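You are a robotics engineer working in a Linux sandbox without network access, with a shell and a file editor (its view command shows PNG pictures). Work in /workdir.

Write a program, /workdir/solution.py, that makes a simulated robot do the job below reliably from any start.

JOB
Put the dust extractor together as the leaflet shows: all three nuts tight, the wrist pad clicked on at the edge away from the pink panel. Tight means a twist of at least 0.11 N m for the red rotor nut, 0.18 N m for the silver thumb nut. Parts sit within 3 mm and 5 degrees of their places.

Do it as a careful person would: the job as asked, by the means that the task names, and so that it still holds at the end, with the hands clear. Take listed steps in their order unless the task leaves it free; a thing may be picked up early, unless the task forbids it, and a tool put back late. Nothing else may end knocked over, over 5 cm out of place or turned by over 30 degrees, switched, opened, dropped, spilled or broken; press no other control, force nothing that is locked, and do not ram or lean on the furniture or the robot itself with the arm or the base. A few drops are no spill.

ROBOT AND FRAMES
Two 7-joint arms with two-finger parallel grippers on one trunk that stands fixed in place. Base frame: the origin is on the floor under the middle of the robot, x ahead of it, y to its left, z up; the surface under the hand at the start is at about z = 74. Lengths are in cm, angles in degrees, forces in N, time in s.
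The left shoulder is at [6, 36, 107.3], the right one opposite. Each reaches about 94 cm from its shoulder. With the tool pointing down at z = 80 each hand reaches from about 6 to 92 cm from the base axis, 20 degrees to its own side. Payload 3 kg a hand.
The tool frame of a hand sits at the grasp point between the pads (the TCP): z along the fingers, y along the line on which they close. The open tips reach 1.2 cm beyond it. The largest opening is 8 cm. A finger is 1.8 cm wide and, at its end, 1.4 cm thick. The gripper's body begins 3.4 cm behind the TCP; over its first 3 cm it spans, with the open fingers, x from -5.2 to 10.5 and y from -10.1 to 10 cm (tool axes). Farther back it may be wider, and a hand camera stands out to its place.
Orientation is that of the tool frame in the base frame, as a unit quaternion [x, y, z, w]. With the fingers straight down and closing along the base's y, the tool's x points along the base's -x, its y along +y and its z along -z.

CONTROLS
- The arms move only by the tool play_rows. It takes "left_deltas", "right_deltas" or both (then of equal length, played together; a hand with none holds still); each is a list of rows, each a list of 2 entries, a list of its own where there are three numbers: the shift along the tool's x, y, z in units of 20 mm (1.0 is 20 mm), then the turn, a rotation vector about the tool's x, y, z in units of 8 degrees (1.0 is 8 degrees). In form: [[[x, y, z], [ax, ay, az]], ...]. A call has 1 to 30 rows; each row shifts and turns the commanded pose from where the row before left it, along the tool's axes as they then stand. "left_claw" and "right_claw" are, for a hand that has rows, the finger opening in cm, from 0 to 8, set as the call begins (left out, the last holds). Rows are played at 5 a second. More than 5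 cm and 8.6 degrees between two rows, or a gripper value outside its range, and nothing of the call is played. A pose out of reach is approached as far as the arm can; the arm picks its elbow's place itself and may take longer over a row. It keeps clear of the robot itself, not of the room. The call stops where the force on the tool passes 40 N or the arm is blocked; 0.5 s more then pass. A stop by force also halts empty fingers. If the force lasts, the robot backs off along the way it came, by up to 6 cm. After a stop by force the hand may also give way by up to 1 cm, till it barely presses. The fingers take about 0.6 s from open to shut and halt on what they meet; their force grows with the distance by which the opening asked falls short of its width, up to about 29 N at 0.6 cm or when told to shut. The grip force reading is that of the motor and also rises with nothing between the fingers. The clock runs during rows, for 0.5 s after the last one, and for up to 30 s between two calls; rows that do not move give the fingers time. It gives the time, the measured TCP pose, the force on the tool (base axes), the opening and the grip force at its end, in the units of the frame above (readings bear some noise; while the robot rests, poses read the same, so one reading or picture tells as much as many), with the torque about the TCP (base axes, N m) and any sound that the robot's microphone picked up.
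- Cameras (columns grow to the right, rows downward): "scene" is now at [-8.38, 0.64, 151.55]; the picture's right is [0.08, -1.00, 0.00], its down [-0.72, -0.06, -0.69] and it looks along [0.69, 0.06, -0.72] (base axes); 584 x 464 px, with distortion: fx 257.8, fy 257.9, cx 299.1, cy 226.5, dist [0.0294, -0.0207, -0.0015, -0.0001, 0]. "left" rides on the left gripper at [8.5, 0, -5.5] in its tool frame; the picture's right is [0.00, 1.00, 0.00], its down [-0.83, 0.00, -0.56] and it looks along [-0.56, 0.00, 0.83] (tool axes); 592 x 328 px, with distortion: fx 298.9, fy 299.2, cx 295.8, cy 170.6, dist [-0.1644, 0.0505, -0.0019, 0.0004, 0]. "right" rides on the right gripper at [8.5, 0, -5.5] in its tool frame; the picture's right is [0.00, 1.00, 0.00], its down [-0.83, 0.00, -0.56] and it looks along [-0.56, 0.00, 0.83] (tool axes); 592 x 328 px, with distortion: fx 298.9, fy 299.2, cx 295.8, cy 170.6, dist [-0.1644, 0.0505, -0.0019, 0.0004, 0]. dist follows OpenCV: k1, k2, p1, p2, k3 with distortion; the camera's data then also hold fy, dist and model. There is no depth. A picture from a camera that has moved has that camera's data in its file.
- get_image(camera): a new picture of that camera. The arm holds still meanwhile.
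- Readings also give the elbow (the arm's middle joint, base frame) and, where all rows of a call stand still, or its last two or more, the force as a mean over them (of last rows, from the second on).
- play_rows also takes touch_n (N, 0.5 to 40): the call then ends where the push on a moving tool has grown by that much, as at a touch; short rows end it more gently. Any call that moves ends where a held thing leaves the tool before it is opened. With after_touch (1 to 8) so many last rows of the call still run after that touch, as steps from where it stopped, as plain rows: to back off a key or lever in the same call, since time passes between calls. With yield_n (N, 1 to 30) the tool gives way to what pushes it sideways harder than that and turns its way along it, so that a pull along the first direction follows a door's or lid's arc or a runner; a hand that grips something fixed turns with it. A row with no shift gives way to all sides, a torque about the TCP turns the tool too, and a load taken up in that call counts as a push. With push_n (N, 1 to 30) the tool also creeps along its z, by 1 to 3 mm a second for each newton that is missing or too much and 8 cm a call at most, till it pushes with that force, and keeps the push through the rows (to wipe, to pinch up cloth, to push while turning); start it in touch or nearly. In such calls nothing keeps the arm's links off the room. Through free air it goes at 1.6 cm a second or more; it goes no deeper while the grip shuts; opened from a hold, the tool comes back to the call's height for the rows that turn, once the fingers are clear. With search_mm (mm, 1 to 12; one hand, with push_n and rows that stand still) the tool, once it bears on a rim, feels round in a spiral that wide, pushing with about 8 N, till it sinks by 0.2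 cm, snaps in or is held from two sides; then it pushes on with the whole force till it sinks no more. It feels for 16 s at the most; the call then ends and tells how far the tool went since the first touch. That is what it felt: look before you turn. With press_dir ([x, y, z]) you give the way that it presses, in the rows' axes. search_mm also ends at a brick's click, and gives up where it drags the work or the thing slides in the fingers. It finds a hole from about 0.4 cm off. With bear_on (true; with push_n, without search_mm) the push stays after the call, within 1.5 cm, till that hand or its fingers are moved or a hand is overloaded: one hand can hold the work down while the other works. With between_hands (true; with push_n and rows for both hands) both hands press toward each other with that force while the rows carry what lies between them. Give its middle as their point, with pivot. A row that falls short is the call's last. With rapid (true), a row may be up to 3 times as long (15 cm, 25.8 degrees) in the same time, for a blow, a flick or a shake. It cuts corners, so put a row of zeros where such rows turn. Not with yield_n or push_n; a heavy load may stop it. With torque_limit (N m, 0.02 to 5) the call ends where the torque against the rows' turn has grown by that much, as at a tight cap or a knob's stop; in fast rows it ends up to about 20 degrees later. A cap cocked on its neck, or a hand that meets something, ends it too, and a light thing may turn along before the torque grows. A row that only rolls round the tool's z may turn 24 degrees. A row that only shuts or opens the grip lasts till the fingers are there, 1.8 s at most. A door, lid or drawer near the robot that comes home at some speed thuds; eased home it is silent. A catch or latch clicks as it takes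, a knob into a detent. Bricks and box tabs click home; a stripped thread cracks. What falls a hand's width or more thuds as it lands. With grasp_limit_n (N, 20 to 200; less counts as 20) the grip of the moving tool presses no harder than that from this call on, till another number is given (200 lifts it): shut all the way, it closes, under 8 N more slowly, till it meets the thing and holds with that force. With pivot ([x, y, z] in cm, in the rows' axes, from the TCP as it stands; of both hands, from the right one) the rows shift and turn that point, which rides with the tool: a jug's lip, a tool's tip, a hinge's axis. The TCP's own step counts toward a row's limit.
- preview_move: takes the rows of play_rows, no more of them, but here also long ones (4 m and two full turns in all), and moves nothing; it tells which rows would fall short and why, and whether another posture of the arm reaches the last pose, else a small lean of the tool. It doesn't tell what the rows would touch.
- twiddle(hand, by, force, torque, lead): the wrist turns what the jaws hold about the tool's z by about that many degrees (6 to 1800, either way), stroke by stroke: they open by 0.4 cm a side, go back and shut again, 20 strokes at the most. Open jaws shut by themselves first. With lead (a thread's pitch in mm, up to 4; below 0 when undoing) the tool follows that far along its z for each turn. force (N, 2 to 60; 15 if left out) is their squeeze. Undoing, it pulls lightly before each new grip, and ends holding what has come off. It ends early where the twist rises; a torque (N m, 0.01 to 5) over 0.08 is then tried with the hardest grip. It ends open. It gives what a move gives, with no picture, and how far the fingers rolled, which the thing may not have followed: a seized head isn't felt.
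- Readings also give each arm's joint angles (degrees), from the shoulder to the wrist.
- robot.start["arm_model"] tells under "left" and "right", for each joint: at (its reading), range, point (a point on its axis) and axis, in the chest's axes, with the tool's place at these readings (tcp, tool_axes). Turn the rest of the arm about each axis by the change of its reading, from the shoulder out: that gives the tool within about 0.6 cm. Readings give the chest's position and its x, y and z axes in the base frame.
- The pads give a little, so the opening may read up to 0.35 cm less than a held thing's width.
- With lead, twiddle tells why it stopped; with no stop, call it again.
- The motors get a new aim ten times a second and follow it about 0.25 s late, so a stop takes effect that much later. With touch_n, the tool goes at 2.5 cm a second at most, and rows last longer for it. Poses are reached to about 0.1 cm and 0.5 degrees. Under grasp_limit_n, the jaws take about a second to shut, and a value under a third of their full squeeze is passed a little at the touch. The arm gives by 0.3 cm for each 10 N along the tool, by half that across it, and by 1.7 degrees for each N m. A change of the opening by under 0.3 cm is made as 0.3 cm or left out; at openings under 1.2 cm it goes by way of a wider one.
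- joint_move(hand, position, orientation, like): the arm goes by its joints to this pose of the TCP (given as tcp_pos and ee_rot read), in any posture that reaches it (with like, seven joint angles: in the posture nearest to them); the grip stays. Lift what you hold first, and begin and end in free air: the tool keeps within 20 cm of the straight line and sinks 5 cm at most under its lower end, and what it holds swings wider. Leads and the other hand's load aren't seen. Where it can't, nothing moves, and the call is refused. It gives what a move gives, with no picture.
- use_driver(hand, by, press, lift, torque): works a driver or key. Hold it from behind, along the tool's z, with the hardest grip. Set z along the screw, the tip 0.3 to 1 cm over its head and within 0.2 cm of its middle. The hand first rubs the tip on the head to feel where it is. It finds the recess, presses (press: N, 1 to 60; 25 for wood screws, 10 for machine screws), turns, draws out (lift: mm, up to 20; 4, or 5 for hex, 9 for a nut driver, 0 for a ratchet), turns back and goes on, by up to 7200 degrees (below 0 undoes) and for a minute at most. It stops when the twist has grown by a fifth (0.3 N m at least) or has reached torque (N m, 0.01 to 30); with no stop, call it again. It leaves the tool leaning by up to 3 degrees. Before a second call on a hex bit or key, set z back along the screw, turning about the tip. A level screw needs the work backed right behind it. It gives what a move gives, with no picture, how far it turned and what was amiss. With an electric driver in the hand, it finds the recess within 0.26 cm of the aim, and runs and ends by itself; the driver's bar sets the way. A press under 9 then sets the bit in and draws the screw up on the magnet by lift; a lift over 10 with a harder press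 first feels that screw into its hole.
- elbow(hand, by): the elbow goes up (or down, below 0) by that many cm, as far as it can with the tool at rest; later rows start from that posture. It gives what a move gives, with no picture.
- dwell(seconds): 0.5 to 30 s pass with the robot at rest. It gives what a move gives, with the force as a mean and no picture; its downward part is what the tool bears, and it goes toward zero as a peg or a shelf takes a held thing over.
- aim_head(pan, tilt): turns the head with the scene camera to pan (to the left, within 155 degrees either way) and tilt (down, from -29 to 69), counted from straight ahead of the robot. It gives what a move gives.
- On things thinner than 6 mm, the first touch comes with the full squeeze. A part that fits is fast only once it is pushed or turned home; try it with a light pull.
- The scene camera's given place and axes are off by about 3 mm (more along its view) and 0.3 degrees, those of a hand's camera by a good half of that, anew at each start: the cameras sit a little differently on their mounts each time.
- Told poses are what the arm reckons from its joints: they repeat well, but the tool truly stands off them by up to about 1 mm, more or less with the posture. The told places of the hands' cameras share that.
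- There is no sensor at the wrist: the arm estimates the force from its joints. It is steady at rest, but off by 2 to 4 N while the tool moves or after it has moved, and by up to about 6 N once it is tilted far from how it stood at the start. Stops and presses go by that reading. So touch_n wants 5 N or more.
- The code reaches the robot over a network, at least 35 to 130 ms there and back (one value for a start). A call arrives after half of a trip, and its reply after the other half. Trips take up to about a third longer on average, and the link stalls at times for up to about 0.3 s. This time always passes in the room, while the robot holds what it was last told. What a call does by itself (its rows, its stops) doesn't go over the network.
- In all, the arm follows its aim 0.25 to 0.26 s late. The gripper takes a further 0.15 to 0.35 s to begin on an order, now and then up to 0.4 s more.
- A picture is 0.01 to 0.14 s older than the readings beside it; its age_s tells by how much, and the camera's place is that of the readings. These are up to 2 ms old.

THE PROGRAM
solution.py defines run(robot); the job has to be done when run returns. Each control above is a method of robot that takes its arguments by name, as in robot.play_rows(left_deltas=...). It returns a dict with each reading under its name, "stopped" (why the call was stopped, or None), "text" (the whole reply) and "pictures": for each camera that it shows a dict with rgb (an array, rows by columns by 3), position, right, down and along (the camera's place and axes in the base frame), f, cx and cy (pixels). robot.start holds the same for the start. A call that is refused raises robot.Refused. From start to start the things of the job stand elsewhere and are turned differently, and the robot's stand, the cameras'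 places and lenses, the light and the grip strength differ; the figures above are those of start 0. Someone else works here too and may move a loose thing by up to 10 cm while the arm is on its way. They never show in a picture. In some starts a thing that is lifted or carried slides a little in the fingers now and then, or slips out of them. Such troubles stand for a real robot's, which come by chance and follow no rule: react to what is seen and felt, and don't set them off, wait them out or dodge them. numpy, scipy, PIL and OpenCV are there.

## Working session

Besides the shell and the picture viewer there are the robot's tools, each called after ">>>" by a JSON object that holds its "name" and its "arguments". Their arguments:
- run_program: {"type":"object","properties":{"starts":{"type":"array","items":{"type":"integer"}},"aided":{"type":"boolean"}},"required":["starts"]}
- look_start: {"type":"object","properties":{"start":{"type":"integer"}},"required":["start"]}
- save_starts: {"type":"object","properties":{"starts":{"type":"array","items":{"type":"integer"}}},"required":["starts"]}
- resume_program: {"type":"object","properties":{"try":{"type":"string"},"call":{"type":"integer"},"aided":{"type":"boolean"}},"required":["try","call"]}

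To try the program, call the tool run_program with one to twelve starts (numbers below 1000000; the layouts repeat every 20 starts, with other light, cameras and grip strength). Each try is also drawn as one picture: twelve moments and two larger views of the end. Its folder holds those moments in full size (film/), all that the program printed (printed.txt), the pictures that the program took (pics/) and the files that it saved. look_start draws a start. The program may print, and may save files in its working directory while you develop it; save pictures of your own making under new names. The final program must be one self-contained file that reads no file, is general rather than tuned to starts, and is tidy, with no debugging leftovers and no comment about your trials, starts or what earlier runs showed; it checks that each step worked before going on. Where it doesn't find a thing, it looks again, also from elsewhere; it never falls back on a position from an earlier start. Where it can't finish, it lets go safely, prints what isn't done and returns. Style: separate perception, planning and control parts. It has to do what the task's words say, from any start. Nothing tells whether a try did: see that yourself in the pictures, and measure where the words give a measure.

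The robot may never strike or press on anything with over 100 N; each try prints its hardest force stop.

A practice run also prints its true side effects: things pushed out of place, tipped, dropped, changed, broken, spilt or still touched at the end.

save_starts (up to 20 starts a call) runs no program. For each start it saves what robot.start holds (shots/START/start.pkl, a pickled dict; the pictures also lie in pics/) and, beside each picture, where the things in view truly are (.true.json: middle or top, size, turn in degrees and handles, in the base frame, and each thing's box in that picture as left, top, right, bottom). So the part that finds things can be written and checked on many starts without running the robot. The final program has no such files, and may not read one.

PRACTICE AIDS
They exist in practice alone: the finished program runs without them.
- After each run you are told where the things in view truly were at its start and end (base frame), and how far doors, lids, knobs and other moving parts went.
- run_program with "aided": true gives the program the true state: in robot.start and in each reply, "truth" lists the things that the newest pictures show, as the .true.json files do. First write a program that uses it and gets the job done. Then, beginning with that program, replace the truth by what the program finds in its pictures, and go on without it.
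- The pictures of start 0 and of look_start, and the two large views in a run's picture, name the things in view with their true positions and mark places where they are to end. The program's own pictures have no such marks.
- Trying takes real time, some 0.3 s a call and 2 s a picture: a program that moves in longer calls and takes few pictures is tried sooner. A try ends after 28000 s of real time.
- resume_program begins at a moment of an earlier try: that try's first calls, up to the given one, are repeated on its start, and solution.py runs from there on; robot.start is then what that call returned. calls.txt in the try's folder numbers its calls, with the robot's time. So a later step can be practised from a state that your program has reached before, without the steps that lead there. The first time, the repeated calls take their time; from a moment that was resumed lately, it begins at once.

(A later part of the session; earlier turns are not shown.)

>>> {"name": "run_program", "arguments": {"starts": [114,115,116,117,118,119,111,105,107,100], "aided": true}}

```text
start 114: the program ran to its end; ended at 915 s after 515 calls; force stops 0; side effects: none; picture: runs/029_start114/film.png
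truly, at the start (base frame, cm): extractor housing middle [69.0, -7.0, 78.6], turned 169.0 degrees; extractor rotor middle [50.6, 14.2, 75.7], turned 145.0 degrees; filter frame middle [75.4, 14.1, 76.2], turned 86.0 degrees; filter cartridge middle [55.3, -24.9, 76.0], turned 127.0 degrees; filter cartridge middle [56.6, -35.6, 76.0], turned -90.0 degrees; extractor grille middle [73.6, -35.0, 75.6], turned -90.0 degrees; red rotor nut middle [49.6, 24.9, 75.3], turned -165.0 degrees; silver thumb nut middle [58.0, 25.6, 75.4], turned -95.0 degrees; silver thumb nut middle [67.1, 27.4, 75.4], turned 143.0 degrees; wrist pad middle [56.6, -43.8, 75.9], turned 0.0 degrees; filter board middle [65.6, -35.0, 74.4], turned -90.0 degrees; rotor board middle [64.8, 17.4, 74.4], turned -95.0 degrees; door lever middle [23.8, 57.2, 102.1], turned to -0.0 degrees (shut 0.0, open 40.0)
truly, at the end (base frame, cm): extractor housing middle [63.1, -4.0, 78.6], turned 160.0 degrees; filter frame middle [63.2, -4.0, 80.0], turned -20.0 degrees; filter cartridge middle [66.4, -5.2, 80.1], turned 160.0 degrees; filter cartridge middle [60.1, -2.9, 80.1], turned -20.0 degrees; extractor grille middle [63.2, -3.9, 82.2], turned 160.0 degrees; silver thumb nut middle [70.3, -6.6, 82.3], turned -153.0 degrees; silver thumb nut middle [56.0, -1.4, 82.3], turned 46.0 degrees; wrist pad middle [61.4, -8.8, 82.9], turned -20.0 degrees; filter board middle [65.6, -35.0, 74.4], turned -90.0 degrees; rotor board middle [64.8, 17.4, 74.4], turned -95.0 degrees; door lever middle [23.8, 57.2, 102.1], turned to -0.0 degrees (shut 0.0, open 40.0); black powder jar middle [74.6, -59.0, 76.1], turned -90.0 degrees; yellow powder jar middle [81.1, -59.0, 76.1], turned -90.0 degrees; purple powder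 jar middle [74.6, -65.5, 76.1], turned -90.0 degrees
truly, parts that move: door lever turns from 0 (shut) to 40 (open) degrees: -0 at the start, -0 to -0 on the way, -0 at the end
rotor: the left hand was stopped: stopped in row 5 (left hand): the held thing left the tool; the commanded pose is now the measured one
rotor: the left hand was stopped: stopped in row 5 (left hand): the held thing left the tool; the commanded pose is now the measured one
silver nut: the left hand was stopped: stopped in row 5 (left hand): the held thing left the tool; the commanded pose is now the measured one
The extractor is assembled.

start 115: the program ran to its end; ended at 790 s after 458 calls; force stops 0; side effects: none; picture: runs/029_start115/film.png
truly, at the start (base frame, cm): extractor housing middle [67.7, -3.4, 78.6], turned -67.0 degrees; extractor rotor middle [46.2, 14.7, 75.7], turned -103.0 degrees; filter frame middle [68.6, 25.0, 76.2], turned -90.0 degrees; filter cartridge middle [51.6, -21.8, 76.0], turned -90.0 degrees; filter cartridge middle [51.6, -30.6, 76.0], turned -90.0 degrees; extractor grille middle [68.9, -24.8, 75.6], turned -5.0 degrees; red rotor nut middle [50.0, 25.6, 75.3], turned 34.0 degrees; silver thumb nut middle [53.1, 32.5, 75.4], turned -90.0 degrees; silver thumb nut middle [58.6, 32.5, 75.4], turned -90.0 degrees; wrist pad middle [51.6, -38.8, 75.9], turned 0.0 degrees; rotor board middle [60.6, 25.0, 74.4], turned -90.0 degrees; filter board middle [60.6, -30.0, 74.4], turned -90.0 degrees
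truly, at the end (base frame, cm): extractor housing middle [65.7, -1.7, 78.6], turned -70.0 degrees; filter frame middle [65.7, -1.7, 80.0], turned -70.0 degrees; filter cartridge middle [64.6, 1.4, 80.1], turned -70.0 degrees; filter cartridge middle [66.9, -4.7, 80.1], turned -70.0 degrees; extractor grille middle [65.8, -1.7, 82.2], turned -70.0 degrees; silver thumb nut middle [68.3, -8.8, 82.3], turned -149.0 degrees; silver thumb nut middle [63.1, 5.4, 82.3], turned -142.0 degrees; wrist pad middle [70.6, 0.1, 82.9], turned 110.0 degrees; filter board middle [60.6, -30.0, 74.4], turned -90.0 degrees; rotor board middle [60.6, 25.0, 74.4], turned -90.0 degrees; black powder jar middle [69.6, -54.0, 76.1], turned -90.0 degrees; yellow powder jar middle [76.1, -54.0, 76.1], turned -90.0 degrees; purple powder jar middle [69.6, -60.5, 76.1], turned -90.0 degrees; beige powder jar middle [76.1, -60.5, 76.1], turned -90.0 degrees; door lever middle [18.8, 62.2, 102.1], turned to -0.0 degrees (shut 0.0, open 40.0); green lacquer bottle middle [82.6, -54.0, 77.4], turned -90.0 degrees
truly, parts that move: door lever turns from 0 (shut) to 40 (open) degrees: -0 at the start, -0 to -0 on the way, -0 at the end
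The extractor is assembled.

start 116: the program ran to its end; ended at 387 s after 215 calls; force stops 0; side effects: none; picture: runs/029_start116/film.png
truly, at the start (base frame, cm): extractor housing middle [60.5, 1.0, 78.6], turned 15.0 degrees; extractor rotor middle [45.3, 22.6, 75.7], turned -39.0 degrees; filter frame middle [64.0, 30.5, 76.2], turned -88.0 degrees; filter cartridge middle [45.3, -16.1, 76.0], turned 100.0 degrees; filter cartridge middle [46.7, -25.8, 76.0], turned -90.0 degrees; extractor grille middle [63.7, -25.2, 75.6], turned -90.0 degrees; red rotor nut middle [38.5, 40.7, 75.0], turned 66.0 degrees; silver thumb nut middle [48.2, 37.4, 75.4], turned -88.0 degrees; silver thumb nut middle [53.7, 37.6, 75.4], turned -88.0 degrees; wrist pad middle [46.7, -34.0, 75.9], turned 0.0 degrees; rotor board middle [56.0, 30.2, 74.4], turned -88.0 degrees; filter board middle [55.7, -25.2, 74.4], turned -90.0 degrees
truly, at the end (base frame, cm): extractor housing middle [60.5, 1.0, 78.6], turned 15.0 degrees; extractor rotor middle [60.5, 1.0, 76.3], turned -162.0 degrees; filter frame middle [64.0, 30.5, 76.2], turned -88.0 degrees; filter cartridge middle [45.3, -16.1, 76.0], turned 100.0 degrees; filter cartridge middle [46.7, -25.8, 76.0], turned -90.0 degrees; extractor grille middle [63.7, -25.2, 75.6], turned -90.0 degrees; red rotor nut middle [42.8, 36.8, 75.3], turned 64.0 degrees; silver thumb nut middle [48.2, 37.4, 75.4], turned -88.0 degrees; silver thumb nut middle [53.7, 37.6, 75.4], turned -88.0 degrees; wrist pad middle [46.7, -34.0, 75.9], turned 0.0 degrees; rotor board middle [56.0, 30.2, 74.4], turned -88.0 degrees; filter board middle [55.7, -25.2, 74.4], turned -90.0 degrees; black powder jar middle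 [64.6, -49.0, 76.1], turned -90.0 degrees; yellow powder jar middle [71.1, -49.0, 76.1], turned -90.0 degrees; purple powder jar middle [64.6, -55.5, 76.1], turned -90.0 degrees; beige powder jar middle [71.1, -55.5, 76.1], turned -90.0 degrees
truly, parts that move: door lever turns from 0 (shut) to 40 (open) degrees: -0 at the start, -0 to -0 on the way, -0 at the end
rotor: it has moved
red nut: the left hand falls short of its aim
red nut: the left hand falls short of its aim
red nut: the left hand falls short of its aim
red nut: the left hand falls short of its aim
red nut: the left hand falls short of its aim
red nut: it leans and is laid flat first
red nut: a call was refused: it found no way there; nothing moved
Not done: red nut, frame, cartridge, cartridge, grille, silver nut, silver nut, wrist pad

start 117: the program ran to its end; ended at 869 s after 495 calls; force stops 0; side effects: none; picture: runs/029_start117/film.png
truly, at the start (base frame, cm): extractor housing middle [61.6, -6.2, 78.6], turned 30.0 degrees; extractor rotor middle [54.8, 14.1, 75.7], turned 139.0 degrees; filter frame middle [73.6, 20.0, 76.2], turned -90.0 degrees; filter cartridge middle [55.8, -25.3, 76.0], turned -88.0 degrees; filter cartridge middle [56.1, -34.1, 76.0], turned -88.0 degrees; extractor grille middle [76.7, -37.2, 75.6], turned -69.0 degrees; red rotor nut middle [50.9, 30.7, 75.3], turned 8.0 degrees; silver thumb nut middle [58.1, 27.5, 75.4], turned -90.0 degrees; silver thumb nut middle [63.6, 27.5, 75.4], turned -90.0 degrees; wrist pad middle [56.4, -42.3, 75.9], turned 2.0 degrees; filter board middle [65.1, -33.2, 74.4], turned -88.0 degrees; rotor board middle [65.6, 20.0, 74.4], turned -90.0 degrees; door lever middle [23.8, 57.2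, 102.1], turned to -0.0 degrees (shut 0.0, open 40.0)
truly, at the end (base frame, cm): extractor housing middle [63.8, -5.3, 78.6], turned 26.0 degrees; filter frame middle [63.7, -5.3, 80.0], turned -154.0 degrees; filter cartridge middle [60.8, -6.8, 80.1], turned 26.0 degrees; filter cartridge middle [66.7, -3.8, 80.1], turned 26.0 degrees; extractor grille middle [63.7, -5.2, 82.2], turned 26.0 degrees; silver thumb nut middle [56.9, -8.6, 82.3], turned -153.0 degrees; silver thumb nut middle [70.6, -2.0, 82.3], turned -146.0 degrees; wrist pad middle [61.4, -0.6, 82.9], turned 26.0 degrees; filter board middle [65.1, -33.2, 74.4], turned -88.0 degrees; rotor board middle [65.6, 20.0, 74.4], turned -90.0 degrees; door lever middle [23.8, 57.2, 102.1], turned to -0.0 degrees (shut 0.0, open 40.0); black powder jar middle [74.6, -59.0, 76.1], turned -90.0 degrees; yellow powder jar middle [81.1, -59.0, 76.1], turned -90.0 degrees; purple powder jar middle [74.6, -65.5, 76.1], turned -90.0 degrees
truly, parts that move: door lever turns from 0 (shut) to 40 (open) degrees: -0 at the start, -0 to -0 on the way, -0 at the end
The extractor is assembled.

start 118: the program ran to its end; ended at 378 s after 182 calls; force stops 4, the hardest at 40 N; side effects: none; picture: runs/029_start118/film.png
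truly, at the start (base frame, cm): extractor housing middle [60.9, -4.8, 78.6], turned 160.0 degrees; extractor rotor middle [45.4, 19.8, 75.7], turned -129.0 degrees; filter frame middle [68.8, 16.8, 76.2], turned 102.0 degrees; filter cartridge middle [51.6, -21.8, 76.0], turned -90.0 degrees; filter cartridge middle [51.6, -30.6, 76.0], turned -90.0 degrees; extractor grille middle [69.2, -32.3, 75.6], turned -104.0 degrees; red rotor nut middle [46.8, 36.5, 75.1], turned 108.0 degrees; silver thumb nut middle [53.1, 32.5, 75.4], turned -90.0 degrees; silver thumb nut middle [63.3, 33.1, 75.4], turned -28.0 degrees; wrist pad middle [51.6, -38.8, 75.9], turned 0.0 degrees; rotor board middle [60.6, 25.0, 74.4], turned -90.0 degrees; filter board middle [60.6, -30.0, 74.4], turned -90.0 degrees; door lever middle [18.8, 62.2, 102.1], turned to -0.0 degrees (shut 0.0, open 40.0)
truly, at the end (base frame, cm): extractor housing middle [60.9, -4.8, 78.6], turned 160.0 degrees; extractor rotor middle [60.9, -4.8, 76.3], turned -142.0 degrees; filter frame middle [68.8, 16.8, 76.2], turned 102.0 degrees; filter cartridge middle [51.6, -21.8, 76.0], turned -90.0 degrees; filter cartridge middle [51.6, -30.6, 76.0], turned -90.0 degrees; extractor grille middle [69.2, -32.3, 75.6], turned -104.0 degrees; red rotor nut middle [47.8, 32.1, 75.3], turned 14.0 degrees; silver thumb nut middle [53.1, 32.5, 75.4], turned -90.0 degrees; silver thumb nut middle [63.3, 33.1, 75.4], turned -28.0 degrees; wrist pad middle [51.6, -38.8, 75.9], turned 0.0 degrees; filter board middle [60.6, -30.0, 74.4], turned -90.0 degrees; rotor board middle [60.6, 25.0, 74.4], turned -90.0 degrees; black powder jar middle [69.6, -54.0, 76.1], turned -90.0 degrees; yellow powder jar middle [76.1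, -54.0, 76.1], turned -90.0 degrees; purple powder jar middle [69.6, -60.5, 76.1], turned -90.0 degrees; beige powder jar middle [76.1, -60.5, 76.1], turned -90.0 degrees
truly, parts that move: door lever turns from 0 (shut) to 40 (open) degrees: -0 at the start, -0 to -0 on the way, -0 at the end
red nut: the left hand was stopped: stopped in row 7 (left hand): the force on the tool passed its limit at 40 N (the readings are from after the stop); the commanded pose is now the measured one
red nut: the left hand was stopped: stopped in row 7 (left hand): the force on the tool passed its limit at 40 N (the readings are from after the stop); the commanded pose is now the measured one
While clearing the hand: the left hand was stopped: stopped in row 2 (left hand): the force on the tool passed its limit at 40 N (the readings are from after the stop); the commanded pose is now the measured one
red nut: the left hand was stopped: stopped in row 7 (left hand): the arm was blocked; the commanded pose is now the measured one
While clearing the hand: the left hand was stopped: stopped in row 2 (left hand): the arm was blocked; the commanded pose is now the measured one
red nut: the left hand was stopped: stopped in row 7 (left hand): the arm was blocked; the commanded pose is now the measured one
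While clearing the hand: the left hand was stopped: stopped in row 2 (left hand): the arm was blocked; the commanded pose is now the measured one
red nut: the left hand was stopped: stopped in row 7 (left hand): the arm was blocked; the commanded pose is now the measured one
While clearing the hand: the left hand was stopped: stopped in row 2 (left hand): the arm was blocked; the commanded pose is now the measured one
red nut: the left hand was stopped: stopped in row 7 (left hand): the arm was blocked; the commanded pose is now the measured one
While clearing the hand: the left hand was stopped: stopped in row 2 (left hand): the force on the tool passed its limit at 40 N (the readings are from after the stop); the commanded pose is now the measured one
red nut: it leans and is laid flat first
Not done: red nut, frame, cartridge, cartridge, grille, silver nut, silver nut, wrist pad

start 119: the program ran to its end; ended at 1134 s after 656 calls; force stops 0; side effects: none; picture: runs/029_start119/film.png
truly, at the start (base frame, cm): extractor housing middle [65.7, -7.0, 78.6], turned -163.0 degrees; extractor rotor middle [53.1, 13.2, 75.6], turned -65.0 degrees; filter frame middle [74.4, 26.2, 76.2], turned -87.0 degrees; filter cartridge middle [56.6, -21.8, 76.0], turned -90.0 degrees; filter cartridge middle [56.6, -30.6, 76.0], turned -90.0 degrees; extractor grille middle [73.6, -30.0, 75.6], turned -90.0 degrees; red rotor nut middle [50.3, 25.6, 75.3], turned -116.0 degrees; silver thumb nut middle [58.5, 32.9, 75.4], turned -87.0 degrees; silver thumb nut middle [64.0, 33.1, 75.4], turned -87.0 degrees; wrist pad middle [56.6, -38.8, 75.9], turned 0.0 degrees; filter board middle [65.6, -30.0, 74.4], turned -90.0 degrees; rotor board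 middle [66.4, 25.8, 74.4], turned -87.0 degrees
truly, at the end (base frame, cm): extractor housing middle [65.3, -1.0, 78.6], turned -166.0 degrees; filter frame middle [65.3, -1.0, 80.0], turned -166.0 degrees; filter cartridge middle [62.2, -1.9, 80.1], turned 14.0 degrees; filter cartridge middle [68.6, -0.2, 80.1], turned 14.0 degrees; extractor grille middle [65.3, -1.1, 82.2], turned -166.0 degrees; silver thumb nut middle [72.7, 0.8, 82.3], turned -143.0 degrees; silver thumb nut middle [58.0, -2.9, 82.3], turned -159.0 degrees; wrist pad middle [66.5, -6.1, 82.9], turned 14.0 degrees; filter board middle [65.6, -30.0, 74.4], turned -90.0 degrees; rotor board middle [66.4, 25.8, 74.4], turned -87.0 degrees; black powder jar middle [74.6, -54.0, 76.1], turned -90.0 degrees; door lever middle [23.8, 62.2, 102.1], turned to -0.0 degrees (shut 0.0, open 40.0); purple powder jar middle [74.6, -60.5, 76.1], turned -90.0 degrees; yellow powder jar middle [81.1, -54.0, 76.1], turned -90.0 degrees; beige powder jar middle [81.1, -60.5, 76.1], turned -90.0 degrees
truly, parts that move: door lever turns from 0 (shut) to 40 (open) degrees: -0 at the start, -0 to -0 on the way, -0 at the end
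cartridge: it does not go in
cartridge: it does not go in
cartridge: it does not go in
cartridge: it does not go in
cartridge: it does not go in
cartridge: it does not go in
The extractor is assembled.

start 111: the program ran to its end; ended at 808 s after 474 calls; force stops 0; side effects: none; picture: runs/029_start111/film.png
truly, at the start (base frame, cm): extractor housing middle [73.6, -5.8, 78.6], turned -92.0 degrees; extractor rotor middle [59.3, 13.5, 75.7], turned -139.0 degrees; filter frame middle [78.7, 19.3, 76.2], turned -92.0 degrees; filter cartridge middle [62.0, -23.7, 76.0], turned -31.0 degrees; filter cartridge middle [60.9, -35.7, 76.0], turned -88.0 degrees; extractor grille middle [80.7, -38.2, 75.6], turned -70.0 degrees; red rotor nut middle [55.9, 25.3, 75.3], turned 17.0 degrees; silver thumb nut middle [63.4, 27.2, 75.4], turned -92.0 degrees; silver thumb nut middle [68.0, 31.2, 75.1], turned -121.0 degrees; wrist pad middle [63.6, -45.0, 75.9], turned -134.0 degrees; rotor board middle [70.7, 19.5, 74.4], turned -92.0 degrees; filter board middle [69.8, -34.8, 74.4], turned -88.0 degrees; door lever middle [28.8, 57.2, 102.1], turned to -0.0 degrees (shut 0.0, open 40.0)
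truly, at the end (base frame, cm): extractor housing middle [66.6, -3.7, 78.6], turned -96.0 degrees; filter frame middle [66.6, -3.6, 80.0], turned -96.0 degrees; filter cartridge middle [67.0, -0.4, 80.1], turned -96.0 degrees; filter cartridge middle [66.3, -6.9, 80.1], turned -96.0 degrees; extractor grille middle [66.6, -3.6, 82.2], turned -96.0 degrees; silver thumb nut middle [65.9, -11.2, 82.3], turned -163.0 degrees; silver thumb nut middle [67.4, 3.9, 82.3], turned -88.0 degrees; wrist pad middle [71.8, -4.1, 82.9], turned -96.0 degrees; filter board middle [69.8, -34.8, 74.4], turned -88.0 degrees; door lever middle [28.8, 57.2, 102.1], turned to -0.0 degrees (shut 0.0, open 40.0); rotor board middle [70.2, 19.5, 74.4], turned -91.0 degrees; black powder jar middle [79.6, -59.0, 76.1], turned -90.0 degrees
truly, parts that move: door lever turns from 0 (shut) to 40 (open) degrees: -0 at the start, -0 to -0 on the way, -0 at the end
silver nut: it leans and is laid flat first
The extractor is assembled.

start 105: the program ran to its end; ended at 790 s after 479 calls; force stops 0; side effects: none; picture: runs/029_start105/film.png
truly, at the start (base frame, cm): extractor housing middle [74.4, 2.6, 78.6], turned -93.0 degrees; extractor rotor middle [56.8, 21.1, 75.7], turned -150.0 degrees; filter frame middle [73.4, 29.6, 76.2], turned -90.0 degrees; filter cartridge middle [56.0, -15.4, 76.0], turned -100.0 degrees; filter cartridge middle [56.6, -25.6, 76.0], turned -90.0 degrees; extractor grille middle [73.6, -25.0, 75.6], turned -90.0 degrees; red rotor nut middle [49.3, 37.5, 75.3], turned -143.0 degrees; silver thumb nut middle [58.0, 37.3, 75.4], turned -90.0 degrees; silver thumb nut middle [62.3, 40.3, 75.4], turned -126.0 degrees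; wrist pad middle [56.6, -33.8, 75.9], turned 0.0 degrees; door lever middle [23.8, 67.2, 102.1], turned to -0.0 degrees (shut 0.0, open 40.0); rotor board middle [65.4, 29.7, 74.4], turned -90.0 degrees; filter board middle [65.6, -25.0, 74.4], turned -90.0 degrees
truly, at the end (base frame, cm): extractor housing middle [66.5, 3.5, 78.6], turned -98.0 degrees; filter frame middle [66.5, 3.5, 80.0], turned -97.0 degrees; filter cartridge middle [66.1, 0.3, 80.1], turned -98.0 degrees; filter cartridge middle [66.9, 6.8, 80.1], turned -97.0 degrees; extractor grille middle [66.6, 3.5, 82.2], turned -97.0 degrees; silver thumb nut middle [65.5, -4.1, 82.3], turned -155.0 degrees; silver thumb nut middle [67.5, 11.0, 82.3], turned 174.0 degrees; wrist pad middle [71.7, 2.8, 82.9], turned 83.0 degrees; rotor board middle [65.4, 29.7, 74.4], turned -90.0 degrees; filter board middle [65.6, -25.0, 74.4], turned -90.0 degrees; black powder jar middle [74.6, -49.0, 76.1], turned -90.0 degrees; purple powder jar middle [74.6, -55.5, 76.1], turned -90.0 degrees; yellow powder jar middle [81.1, -49.0, 76.1], turned -90.0 degrees; door lever middle [23.8, 67.2, 102.1], turned to -0.0 degrees (shut 0.0, open 40.0); beige powder jar middle [81.1, -55.5, 76.1], turned -90.0 degrees; green lacquer bottle middle [87.6, -49.0, 77.4], turned -90.0 degrees
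truly, parts that move: door lever turns from 0 (shut) to 40 (open) degrees: -0 at the start, -0 to -0 on the way, -0 at the end
grille: it has moved
The extractor is assembled.

start 107: the program ran to its end; ended at 786 s after 470 calls; force stops 0; side effects: none; picture: runs/029_start107/film.png
truly, at the start (base frame, cm): extractor housing middle [68.0, -7.9, 78.6], turned -178.0 degrees; extractor rotor middle [57.6, 12.9, 75.7], turned 76.0 degrees; filter frame middle [73.3, 17.7, 76.2], turned -91.0 degrees; filter cartridge middle [56.3, -24.0, 76.0], turned 170.0 degrees; filter cartridge middle [56.8, -35.4, 76.0], turned -89.0 degrees; extractor grille middle [76.2, -38.4, 75.6], turned 3.0 degrees; red rotor nut middle [53.5, 29.6, 75.0], turned 10.0 degrees; silver thumb nut middle [57.9, 25.4, 75.4], turned -91.0 degrees; silver thumb nut middle [63.4, 25.4, 75.4], turned -91.0 degrees; wrist pad middle [57.0, -43.6, 75.9], turned 1.0 degrees; rotor board middle [65.3, 17.8, 74.4], turned -91.0 degrees; filter board middle [65.8, -34.6, 74.4], turned -89.0 degrees
truly, at the end (base frame, cm): extractor housing middle [63.1, -6.1, 78.6], turned 179.0 degrees; filter frame middle [63.1, -6.1, 80.0], turned 179.0 degrees; filter cartridge middle [66.5, -6.2, 80.1], turned 179.0 degrees; filter cartridge middle [59.9, -6.1, 80.1], turned -1.0 degrees; extractor grille middle [63.1, -6.0, 82.2], turned 179.0 degrees; silver thumb nut middle [55.5, -6.0, 82.3], turned -150.0 degrees; silver thumb nut middle [70.7, -6.2, 82.3], turned -146.0 degrees; wrist pad middle [63.1, -11.2, 82.9], turned -1.0 degrees; filter board middle [65.8, -34.6, 74.4], turned -89.0 degrees; rotor board middle [65.3, 17.8, 74.4], turned -91.0 degrees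; door lever middle [23.8, 57.2, 102.1], turned to -0.0 degrees (shut 0.0, open 40.0); black powder jar middle [74.6, -59.0, 76.1], turned -90.0 degrees; yellow powder jar middle [81.1, -59.0, 76.1], turned -90.0 degrees; purple powder jar middle [74.6, -65.5, 76.1], turned -90.0 degrees
truly, parts that move: door lever turns from 0 (shut) to 40 (open) degrees: -0 at the start, -0 to -0 on the way, -0 at the end
red nut: it has moved
The extractor is assembled.

start 100: the program ran to its end; ended at 808 s after 480 calls; force stops 0; side effects: none; picture: runs/029_start100/film.png
truly, at the start (base frame, cm): extractor housing middle [73.3, 4.3, 78.6], turned -1.0 degrees; extractor rotor middle [52.2, 27.9, 75.7], turned 28.0 degrees; filter frame middle [73.2, 34.7, 76.2], turned -92.0 degrees; filter cartridge middle [55.7, -10.0, 76.0], turned -179.0 degrees; filter cartridge middle [56.6, -20.6, 76.0], turned -90.0 degrees; extractor grille middle [76.7, -19.7, 75.6], turned -113.0 degrees; red rotor nut middle [49.6, 40.6, 75.3], turned 105.0 degrees; silver thumb nut middle [57.9, 42.7, 75.4], turned -92.0 degrees; silver thumb nut middle [63.2, 45.8, 75.4], turned 10.0 degrees; wrist pad middle [56.6, -28.8, 75.9], turned 0.0 degrees; filter board middle [65.6, -20.0, 74.4], turned -90.0 degrees; door lever middle [23.9, 72.2, 102.1], turned to -0.0 degrees (shut 0.0, open 40.0); rotor board middle [65.2, 34.9, 74.4], turned -92.0 degrees; dust extractor leaflet middle [95.6, 17.9, 87.3], turned -88.0 degrees
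truly, at the end (base frame, cm): extractor housing middle [67.4, 5.2, 78.6], turned -9.0 degrees; filter frame middle [67.5, 5.3, 80.0], turned 171.0 degrees; filter cartridge middle [64.3, 5.7, 80.1], turned 171.0 degrees; filter cartridge middle [70.8, 4.7, 80.1], turned -9.0 degrees; extractor grille middle [67.5, 5.3, 82.2], turned -9.0 degrees; silver thumb nut middle [74.9, 4.0, 82.3], turned -155.0 degrees; silver thumb nut middle [59.9, 6.4, 82.3], turned -63.0 degrees; wrist pad middle [68.3, 10.4, 82.9], turned -9.0 degrees; rotor board middle [65.2, 34.9, 74.4], turned -92.0 degrees; filter board middle [65.6, -20.0, 74.4], turned -90.0 degrees; black powder jar middle [74.6, -44.0, 76.1], turned -90.0 degrees; purple powder jar middle [74.6, -50.5, 76.1], turned -90.0 degrees; yellow powder jar middle [81.1, -44.0, 76.1], turned -90.0 degrees; beige powder jar middle [81.1, -50.5, 76.1], turned -90.0 degrees; green lacquer bottle middle [87.6, -44.0, 77.4], turned -90.0 degrees; orange lacquer bottle middle [87.6, -50.5, 77.4], turned -90.0 degrees
truly, parts that move: door lever turns from 0 (shut) to 40 (open) degrees: -0 at the start, -0 to -0 on the way, -0 at the end
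red nut: the left hand was stopped: stopped in row 13 (left hand): the held thing left the tool; the commanded pose is now the measured one
The extractor is assembled.
```

```bash
cd /workdir && ./S 029; W=260 ./L2 029_start116 "falls short" 9 3; echo ......; W=230 ./L2 029_start116 "laid flat" 8 22
```

```text
029_start100 find< [0.71, 0.72, 0.75] tw [0.31, 0.27, 0.26] ey 41.6 judge< [0.52, 0.55] track< [0.51, 0.55] surveys 1 locates 10 shots 73
029_start105 find< [0.7, 0.75, 0.75] tw [0.38, 0.26, 0.32] ey 42.21 judge< [0.56, 0.57] track< [0.54, 0.64] surveys 1 locates 10 shots 75
029_start107 find< [0.58, 0.66, 0.66] tw [0.28, 0.33, 0.31] ey 39.6 judge< [0.51, 0.55] track< [0.6, 0.61] surveys 1 locates 10 shots 76
029_start111 find< [0.43, 0.64, 0.66] tw [0.39, 0.27, 0.46] ey 41.11 judge< [0.53, 0.53] track< [0.54, 0.59] surveys 1 locates 10 shots 72
029_start114 find< [0.49, 0.7, 0.71] tw [0.22, 0.54, 0.36] ey 39.3 judge< [0.53, 0.55] track< [0.52, 0.61] surveys 1 locates 12 shots 81
029_start115 find< [0.47, 0.51, 0.65] tw [0.28, 0.3, 0.28] ey 41.59 judge< [0.56, 0.59] track< [0.52, 0.61] surveys 1 locates 9 shots 69
029_start116 find< [0.72, 0.72, 0.74] tw [] ey 37.61 judge< [0.55] track< [0.65, 0.82] surveys 1 locates 9 shots 69
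029_start117 find< [0.67, 0.74, 0.75] tw [0.38, 0.25, 0.2, 0.12, 0.22, 0.3] ey 40.0 judge< [0.51, 0.54] track< [0.55, 0.58] surveys 1 locates 9 shots 67
029_start118 find< [0.65, 0.65, 0.66] tw [] ey 47.89 judge< [0.64] track< [0.69, 0.86] surveys 1 locates 8 shots 66
029_start119 find< [0.63, 0.7, 0.71] tw [0.24, 0.26, 0.44] ey 39.81 judge< [0.55, 0.56] track< [0.61, 0.61] surveys 1 locates 15 shots 101
167.4 c86 l 7 {'claw': 7.0} p [38.13, 43.43, 90.01] h-76.9 F [-1.1, -1.2, 0.2] w 6.98 0.1 j7 -123.9 ey 19.51 
170.0 c88 l 9 {'claw': 7.0} p [35.9, 41.48, 89.95] h-14.8 F [-0.5, 0.0, -0.2] w 6.98 0.0 j7 -66.5 ey 12.8 
172.1 c90 l 7 {'claw': 7.0} p [36.21, 39.23, 89.95] h31.1 F [-0.1, -1.1, -0.2] w 6.98 0.1 j7 -20.0 ey 10.0 
174.7 c92 l 9 {'claw': 7.0} p [38.91, 37.99, 89.98] h93.4 F [-2.0, -0.7, 0.3] w 6.98 0.1 j7 41.9 ey 7.51 
174.7 find red nut 0.77(38.88 40.68 74.55 y-129.3 t37.1) 2.0s
174.7 located (38.88 40.68 74.56 y-129.2 t37.5) T[38.5 40.7 73.6 y66 t38]
182.2 c94 l 16 {'claw': 4.0} p [36.98, 40.92, 89.87] h3.8 F [-0.3, -1.5, -0.1] w 4.0 0.0 j7 -62.1 ey 10.89 
183.4 c95 l 3 {'claw': 4.0} p [36.91, 41.24, 89.8] h-0.9 F [-0.1, -1.7, 0.5] w 4.0 0.1 j7 -70.0 ey 12.7 
184.2 c96 l 2 {'claw': 4.0} p [36.93, 41.27, 89.81] h-2.4 F [-0.7, -1.7, 0.4] w 4.0 0.1 j7 -71.7 ey 12.4 
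184.2 ## red nut: the left hand falls short of its aim
184.2 > let_go call 96
185.4 c97 l 1 {'claw': 5.5} p [36.92, 41.26, 89.81] h-2.4 F [-0.7, -1.7, 0.4] w 5.47 0.2 j7 -71.7 ey 12.4 
186.8 c98 l 3 p [37.09, 41.36, 92.07] h-2.4 F [-0.6, -1.0, -0.2] w 5.47 0.1 j7 -68.6 ey 6.48 
......
318.2 located (38.87 40.69 74.58 y162.4 t37.2) T[38.5 40.7 73.6 y66 t38]
324.7 c179 l 13 {'claw': 4.0} p [38.46, 41.77, 90.03] h2.8 F [-0.7, -1.0, 0.8] w 4.0 0.1 j7 -61.6 ey 8.5 
326.1 c180 l 4 p [38.49, 41.77, 81.27] h2.9 F [-1.4, -0.3, 1.0] w 4.0 0.0 j7 -68.5 ey 9.11 
326.1 approach (38.87 40.69 74.57 y162.3 t37.5) T[38.5 40.7 73.6 y66 t38] heading -12 lean 20 open 4.0 drawback 118 crowd 35
329.1 c182 l 6 {'claw': 4.0} p [36.33, 41.09, 80.98] h-11.9 F [-0.5, -1.3, 0.6] w 4.0 0.0 j7 -92.9 ey 6.7 
330.3 c183 l 3 p [37.52, 40.84, 77.74] h-11.9 F [-1.0, -1.5, 0.5] w 4.0 0.1 j7 -95.5 ey 6.19 
332.8 c184 l 9 {'touch_n': 6.0} p [38.25, 40.87, 75.85] h-11.9 F [-0.9, -1.0, 1.0] w 4.0 0.0 j7 -96.7 ey 6.08 
334.1 c185 l 1 {'claw': 0} p [38.25, 40.86, 75.85] h-11.9 F [-0.9, -0.9, 1.0] w 2.38 32.5 j7 -96.7 ey 6.08 
334.1 ## red nut: it leans and is laid flat first
334.1 > let_go call 185
336.5 c186 l 7 p [38.33, 40.86, 87.14] h-12.0 F [-0.6, -0.6, -0.3] w 2.38 32.9 j7 -84.2 ey 7.48 
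338.3 c187 l 6 p [43.17, 36.67, 87.2] h-11.7 F [-0.8, 1.8, -0.3] w 2.38 33.1 j7 -54.6 ey 7.61 
340.1 c188 l 6 p [43.15, 36.66, 78.16] h-11.7 F [0.1, 0.9, 0.7] w 2.38 33.2 j7 -56.6 ey 7.21 
342.8 c189 l 13 {'touch_n': 6.0} p [43.1, 36.71, 76.28] h-11.7 F [0.1, -0.3, 1.6] w 2.38 33.0 j7 -56.9 ey 7.19 ['stopped in row 10 : the force on the tool changed by as much as was asked']
343.8 c190 l 1 {'claw': 3.88} p [43.1, 36.71, 76.28] h-11.7 F [-0.1, -0.5, 1.1] w 3.85 0.1 j7 -56.9 ey 7.19 
346.2 c191 l 9 p [43.12, 36.73, 92.0] h-11.7 F [0.7, -0.2, -0.2] w 3.85 0.0 j7 -53.3 ey 8.09 
346.2 > make_room red nut call 191
350.3 c192 l 10 {'claw': 7.0} p [40.9, 34.78, 90.0] h42.8 F [0.2, -0.5, 0.2] w 6.95 0.0 j7 -5.9 ey 5.19 
353.3 c194 l 11 {'claw': 7.0} p [40.82, 38.71, 90.04] h-40.7 F [-0.5, -0.7, 0.5] w 6.95 0.2 j7 -93.5 ey 7.29 
353.3 find red nut 0.74(42.81 36.84 74.79 y0.0 t1.5) 
353.3 located (42.82 36.82 74.80 y0.0 t0.0) T[42.8 36.8 74.8 y63 t0]
355.5 c196 l 6 {'claw': 4.0} p [42.83, 36.89, 90.04] h-0.0 F [-1.1, -0.9, 0.7] w 3.96 0.1 j7 -50.8 ey 6.21 
356.9 c197 l 4 p [42.87, 36.77, 81.65] h-0.1 F [-1.6, 0.2, 0.1] w 3.96 0.1 j7 -54.9 ey 5.69 
356.9 approach (42.82 36.84 74.80 y-0.0 t0.0) T[42.8 36.8 74.8 y63 t0] heading 0 lean 0 open 4.0 drawback 0 crowd 0
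358.3 c199 l 2 {'claw': 4.0} p [42.87, 36.77, 81.65] h-0.1 F [-1.5, 0.3, 0.2] w 3.96 0.1 j7 -55.0 ey 5.69 
359.5 c200 l 3 p [42.84, 36.84, 78.33] h-0.1 F [-0.1, 0.2, 0.2] w 3.96 0.2 j7 -57.1 ey 5.5 
361.9 c201 l 9 {'touch_n': 6.0} p [42.81, 36.84, 76.14] h-0.1 F [-1.3, 0.1, 1.2] w 3.96 0.0 j7 -58.3 ey 5.41 
363.1 c202 l 1 {'claw': 0} p [42.81, 36.84, 76.14] h-0.1 F [-1.4, 0.1, 1.2] w 2.41 33.6 j7 -58.3 ey 5.41 
364.7 c203 l 5 p [42.81, 36.83, 77.61] h-0.1 F [-0.7, -0.4, -0.2] w 2.41 32.7 j7 -57.6 ey 5.6 
366.3 c204 l 5 p [42.72, 36.9, 86.16] h-0.1 F [-1.4, 0.0, -1.5] w 2.41 33.6 j7 -53.0 ey 6.12 
367.8 c205 l 4 p [42.76, 36.84, 92.02] h-0.1 F [-0.8, -0.8, -0.9] w 2.41 33.1 j7 -50.2 ey 6.39 
```

```bash
cd /workdir && W=230 ./L2 029_start118 "passed its limit" 14 8; echo ......; W=200 ./L2 029_start119 "does not go in" 32 0
```

```text
123.3 judge rotor sup 0.64 col 1.00 [-0.02 0.02 -0.02] tilt 0.2
123.3 seated True T[60.9 -4.8 75.4 y-142 t0] T[60.9 -4.8 74.0 y160 t0]
123.3 > complete red nut call 60
123.3 > make_room red nut call 60
128.2 c61 l 12 {'claw': 7.0} p [44.8, 34.37, 90.13] h42.6 F [0.3, -0.7, -1.8] w 7.02 0.0 j7 55.4 ey 40.31 
131.4 c63 l 12 {'claw': 7.0} p [44.81, 38.43, 89.99] h-41.5 F [-0.7, -3.0, 1.0] w 7.02 0.0 j7 -27.8 ey 43.59 
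131.4 find red nut 0.66(46.85 36.02 74.67 y-0.1 t44.2) 
134.3 c65 l 0 {'hand': 'left', 'position': [44.82613652658106, 38.41272581531725, 90.0], 'orientation': [0.3538348991102596, 0.9353078980590468, -1.7644680408430337e-16, 1.2014771554987084e-16], 'like': [-3.555890141746018, 10.0, 
136.3 c66 l 7 {'claw': 7.0} p [46.8, 39.14, 90.02] h-85.5 F [0.7, -1.3, -0.4] w 7.02 0.2 j7 -89.1 ey 36.72 
138.9 c68 l 9 {'claw': 7.0} p [44.36, 37.54, 90.07] h-22.7 F [-1.1, 0.3, 1.8] w 7.02 0.1 j7 -25.0 ey 36.01 
141.1 c70 l 7 {'claw': 7.0} p [44.39, 35.26, 90.04] h23.9 F [-1.1, -2.3, 0.2] w 7.02 0.2 j7 23.1 ey 35.2 
143.7 c72 l 9 {'claw': 7.0} p [46.84, 33.71, 90.05] h86.9 F [-2.0, -1.2, 1.6] w 7.02 0.1 j7 88.6 ey 34.9 
143.7 find red nut 0.67(46.83 36.02 74.68 y36.6 t44.2) 2.4s
143.7 located (46.83 36.02 74.68 y36.6 t44.4) T[46.8 36.5 73.7 y108 t45]
155.0 c74 l 7 {'claw': 4.0} p [46.88, 40.14, 90.08] h88.9 F [-2.1, -3.8, -2.0] w 4.02 0.0 j7 37.2 ey 39.09 ['the left wrist leant on something, up to 34 N', 'stopped in row 7 : the force on the tool passed its limit at 40 N (the r
155.0 ## red nut: the left hand was stopped: stopped in row 7 : the force on the tool passed its limit at 40 N (the readings are from after the stop)
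155.0 > let_go call 74
156.2 c75 l 1 {'claw': 5.52} p [46.92, 40.14, 90.03] h88.9 F [-2.2, -3.0, -1.6] w 5.51 0.0 j7 37.0 ey 39.1 ['the left wrist leant on something, up to 9 N']
157.2 c76 l 2 p [46.89, 40.12, 91.95] h88.9 F [-1.5, -3.5, -2.3] w 5.51 0.1 j7 39.1 ey 38.71 ['the left wrist leant on something, up to 8 N']
157.2 > make_room red nut call 76
161.9 c77 l 12 {'claw': 7.0} p [44.95, 34.32, 90.03] h42.6 F [-1.9, -1.0, 1.7] w 7.02 0.1 j7 42.7 ey 34.9 ['the left wrist leant on something, up to 5 N']
165.1 c79 l 12 {'claw': 7.0} p [44.82, 38.41, 90.0] h-41.5 F [-0.5, -1.4, 1.2] w 7.02 0.1 j7 -45.3 ey 36.3 
165.1 find red nut 0.67(46.86 36.04 74.67 y-0.2 t44.6) 
......
408.5 > make_room cartridge call 232
412.4 c233 r 10 {'claw': 7.0} p [54.26, -28.81, 90.02] h-36.6 F [-0.8, 1.6, 1.1] w 7.0 0.0 j7 44.8 ey -34.21 
415.6 c235 r 12 {'claw': 7.0} p [54.72, -32.77, 90.0] h48.7 F [-1.1, 0.7, -0.9] w 7.0 0.0 j7 -44.7 ey -35.29 
415.6 find cartridge 0.85(56.53 -30.59 74.77 y90.1 t0.1) 
415.6 located (56.52 -30.59 74.79 y90.1 t0.0) T[56.6 -30.6 74.8 y-90 t0]
417.9 c237 r 7 {'claw': 2.0} p [56.51, -30.57, 89.96] h-0.3 F [-1.0, -0.1, -0.5] w 2.03 0.2 j7 6.1 ey -34.48 
419.3 c238 r 4 p [56.5, -30.57, 82.95] h0.3 F [-1.5, -0.7, 1.5] w 2.03 0.0 j7 5.4 ey -33.89 
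419.3 approach (56.53 -30.59 74.79 y90.1 t0.0) T[56.6 -30.6 74.8 y-90 t0] heading 0 lean 0 open 2.0 drawback 0 crowd 0
420.5 c240 r 2 {'claw': 2.0} p [56.5, -30.57, 82.96] h0.3 F [-1.5, -0.8, 1.4] w 2.03 0.0 j7 5.4 ey -33.9 
421.8 c241 r 3 p [56.57, -30.57, 79.58] h0.3 F [-0.7, 0.5, -0.5] w 2.03 0.1 j7 5.3 ey -33.58 
424.2 c242 r 9 {'touch_n': 6.0} p [56.55, -30.57, 77.44] h0.3 F [-0.2, 0.8, 0.8] w 2.03 0.1 j7 5.2 ey -33.49 
425.4 c243 r 1 {'claw': 0} p [56.55, -30.57, 77.44] h0.3 F [-0.2, 0.8, 0.9] w 0.5 38.1 j7 5.2 ey -33.49 
426.8 c244 r 4 p [56.55, -30.56, 78.94] h0.3 F [-1.9, 0.8, -1.1] w 0.5 38.5 j7 5.3 ey -33.61 
428.4 c245 r 5 p [56.5, -30.57, 87.43] h0.3 F [-0.8, 0.9, 0.5] w 0.5 38.4 j7 5.6 ey -34.29 
432.0 c246 r 15 p [68.52, -0.03, 87.43] h104.5 F [-1.1, -0.2, 0.7] w 0.5 38.0 j7 -65.8 ey -26.21 
432.0 track_held cartridge (68.49 0.12 84.53 y-165.5 t0.2) 0.63 d[-0.15 -0.01 0.25] T[68.5 0.0 84.8 y14 t0] 
432.0 track_level frame (65.42 -0.99 78.62 y-165.3 t0.1) 0.74 moved 0.08 T[65.5 -0.9 78.6 y-165 t0] 
433.4 c248 r 3 p [68.66, -0.3, 85.06] h104.9 F [-0.3, 0.5, 1.6] w 0.5 38.0 j7 -66.1 ey -26.1 
437.2 c249 r 16 {'touch_n': 6.0} p [68.67, -0.29, 81.53] h104.9 F [-2.1, 1.4, 5.6] w 0.5 38.3 j7 -65.6 ey -25.61 
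438.6 c250 r 4 p [68.66, -0.33, 87.69] h104.9 F [-0.7, 0.9, 0.3] w 0.5 37.9 j7 -66.5 ey -26.4 
439.6 c251 r 2 p [68.66, -0.32, 87.69] h104.9 F [-0.8, 0.9, 0.2] w 0.5 37.9 j7 -66.4 ey -26.4 
439.6 track_held cartridge (68.63 -0.15 84.76 y-165.0 t0.2) 0.64 d[-0.01 -0.01 0.02] T[68.6 -0.2 85.0 y15 t0] 
439.6 track_level frame (65.37 -1.07 78.61 y-165.1 t0.1) 0.74 moved 0.09 T[65.5 -1.0 78.6 y-165 t0] 
441.0 c253 r 3 p [68.59, -0.44, 85.04] h104.9 F [-1.3, 0.5, 0.8] w 0.5 38.1 j7 -66.1 ey -26.21 
444.8 c254 r 16 {'touch_n': 6.0} p [68.62, -0.39, 81.56] h104.9 F [-0.4, 1.5, 4.9] w 0.5 37.8 j7 -65.6 ey -25.69 
446.2 c255 r 4 p [68.57, -0.44, 87.69] h104.9 F [-2.1, 1.8, -1.7] w 0.5 38.2 j7 -66.4 ey -26.51 
447.2 c256 r 2 p [68.57, -0.43, 87.67] h104.9 F [-2.0, 1.8, -1.7] w 0.5 37.7 j7 -66.4 ey -26.51 
447.2 track_held cartridge (68.53 -0.20 84.72 y-165.1 t0.2) 0.64 d[-0.06 0. 0.02] T[68.5 -0.4 85.0 y15 t0] 
447.2 track_level frame (65.33 -1.04 78.60 y-165.2 t0.1) 0.73 moved 0.06 T[65.4 -1.0 78.6 y-165 t0] 
448.6 c258 r 3 p [68.59, -0.41, 85.07] h104.9 F [-1.1, 1.1, -0.9] w 0.5 37.5 j7 -66.1 ey -26.2 
452.4 c259 r 16 {'touch_n': 6.0} p [68.61, -0.37, 81.53] h104.9 F [-1.6, 1.0, 3.6] w 0.5 38.2 j7 -65.6 ey -25.71 
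453.9 c260 r 4 p [68.57, -0.35, 87.65] h104.9 F [0.1, 1.2, 0.1] w 0.5 37.5 j7 -66.4 ey -26.39 
453.9 ## cartridge: it does not go in
```

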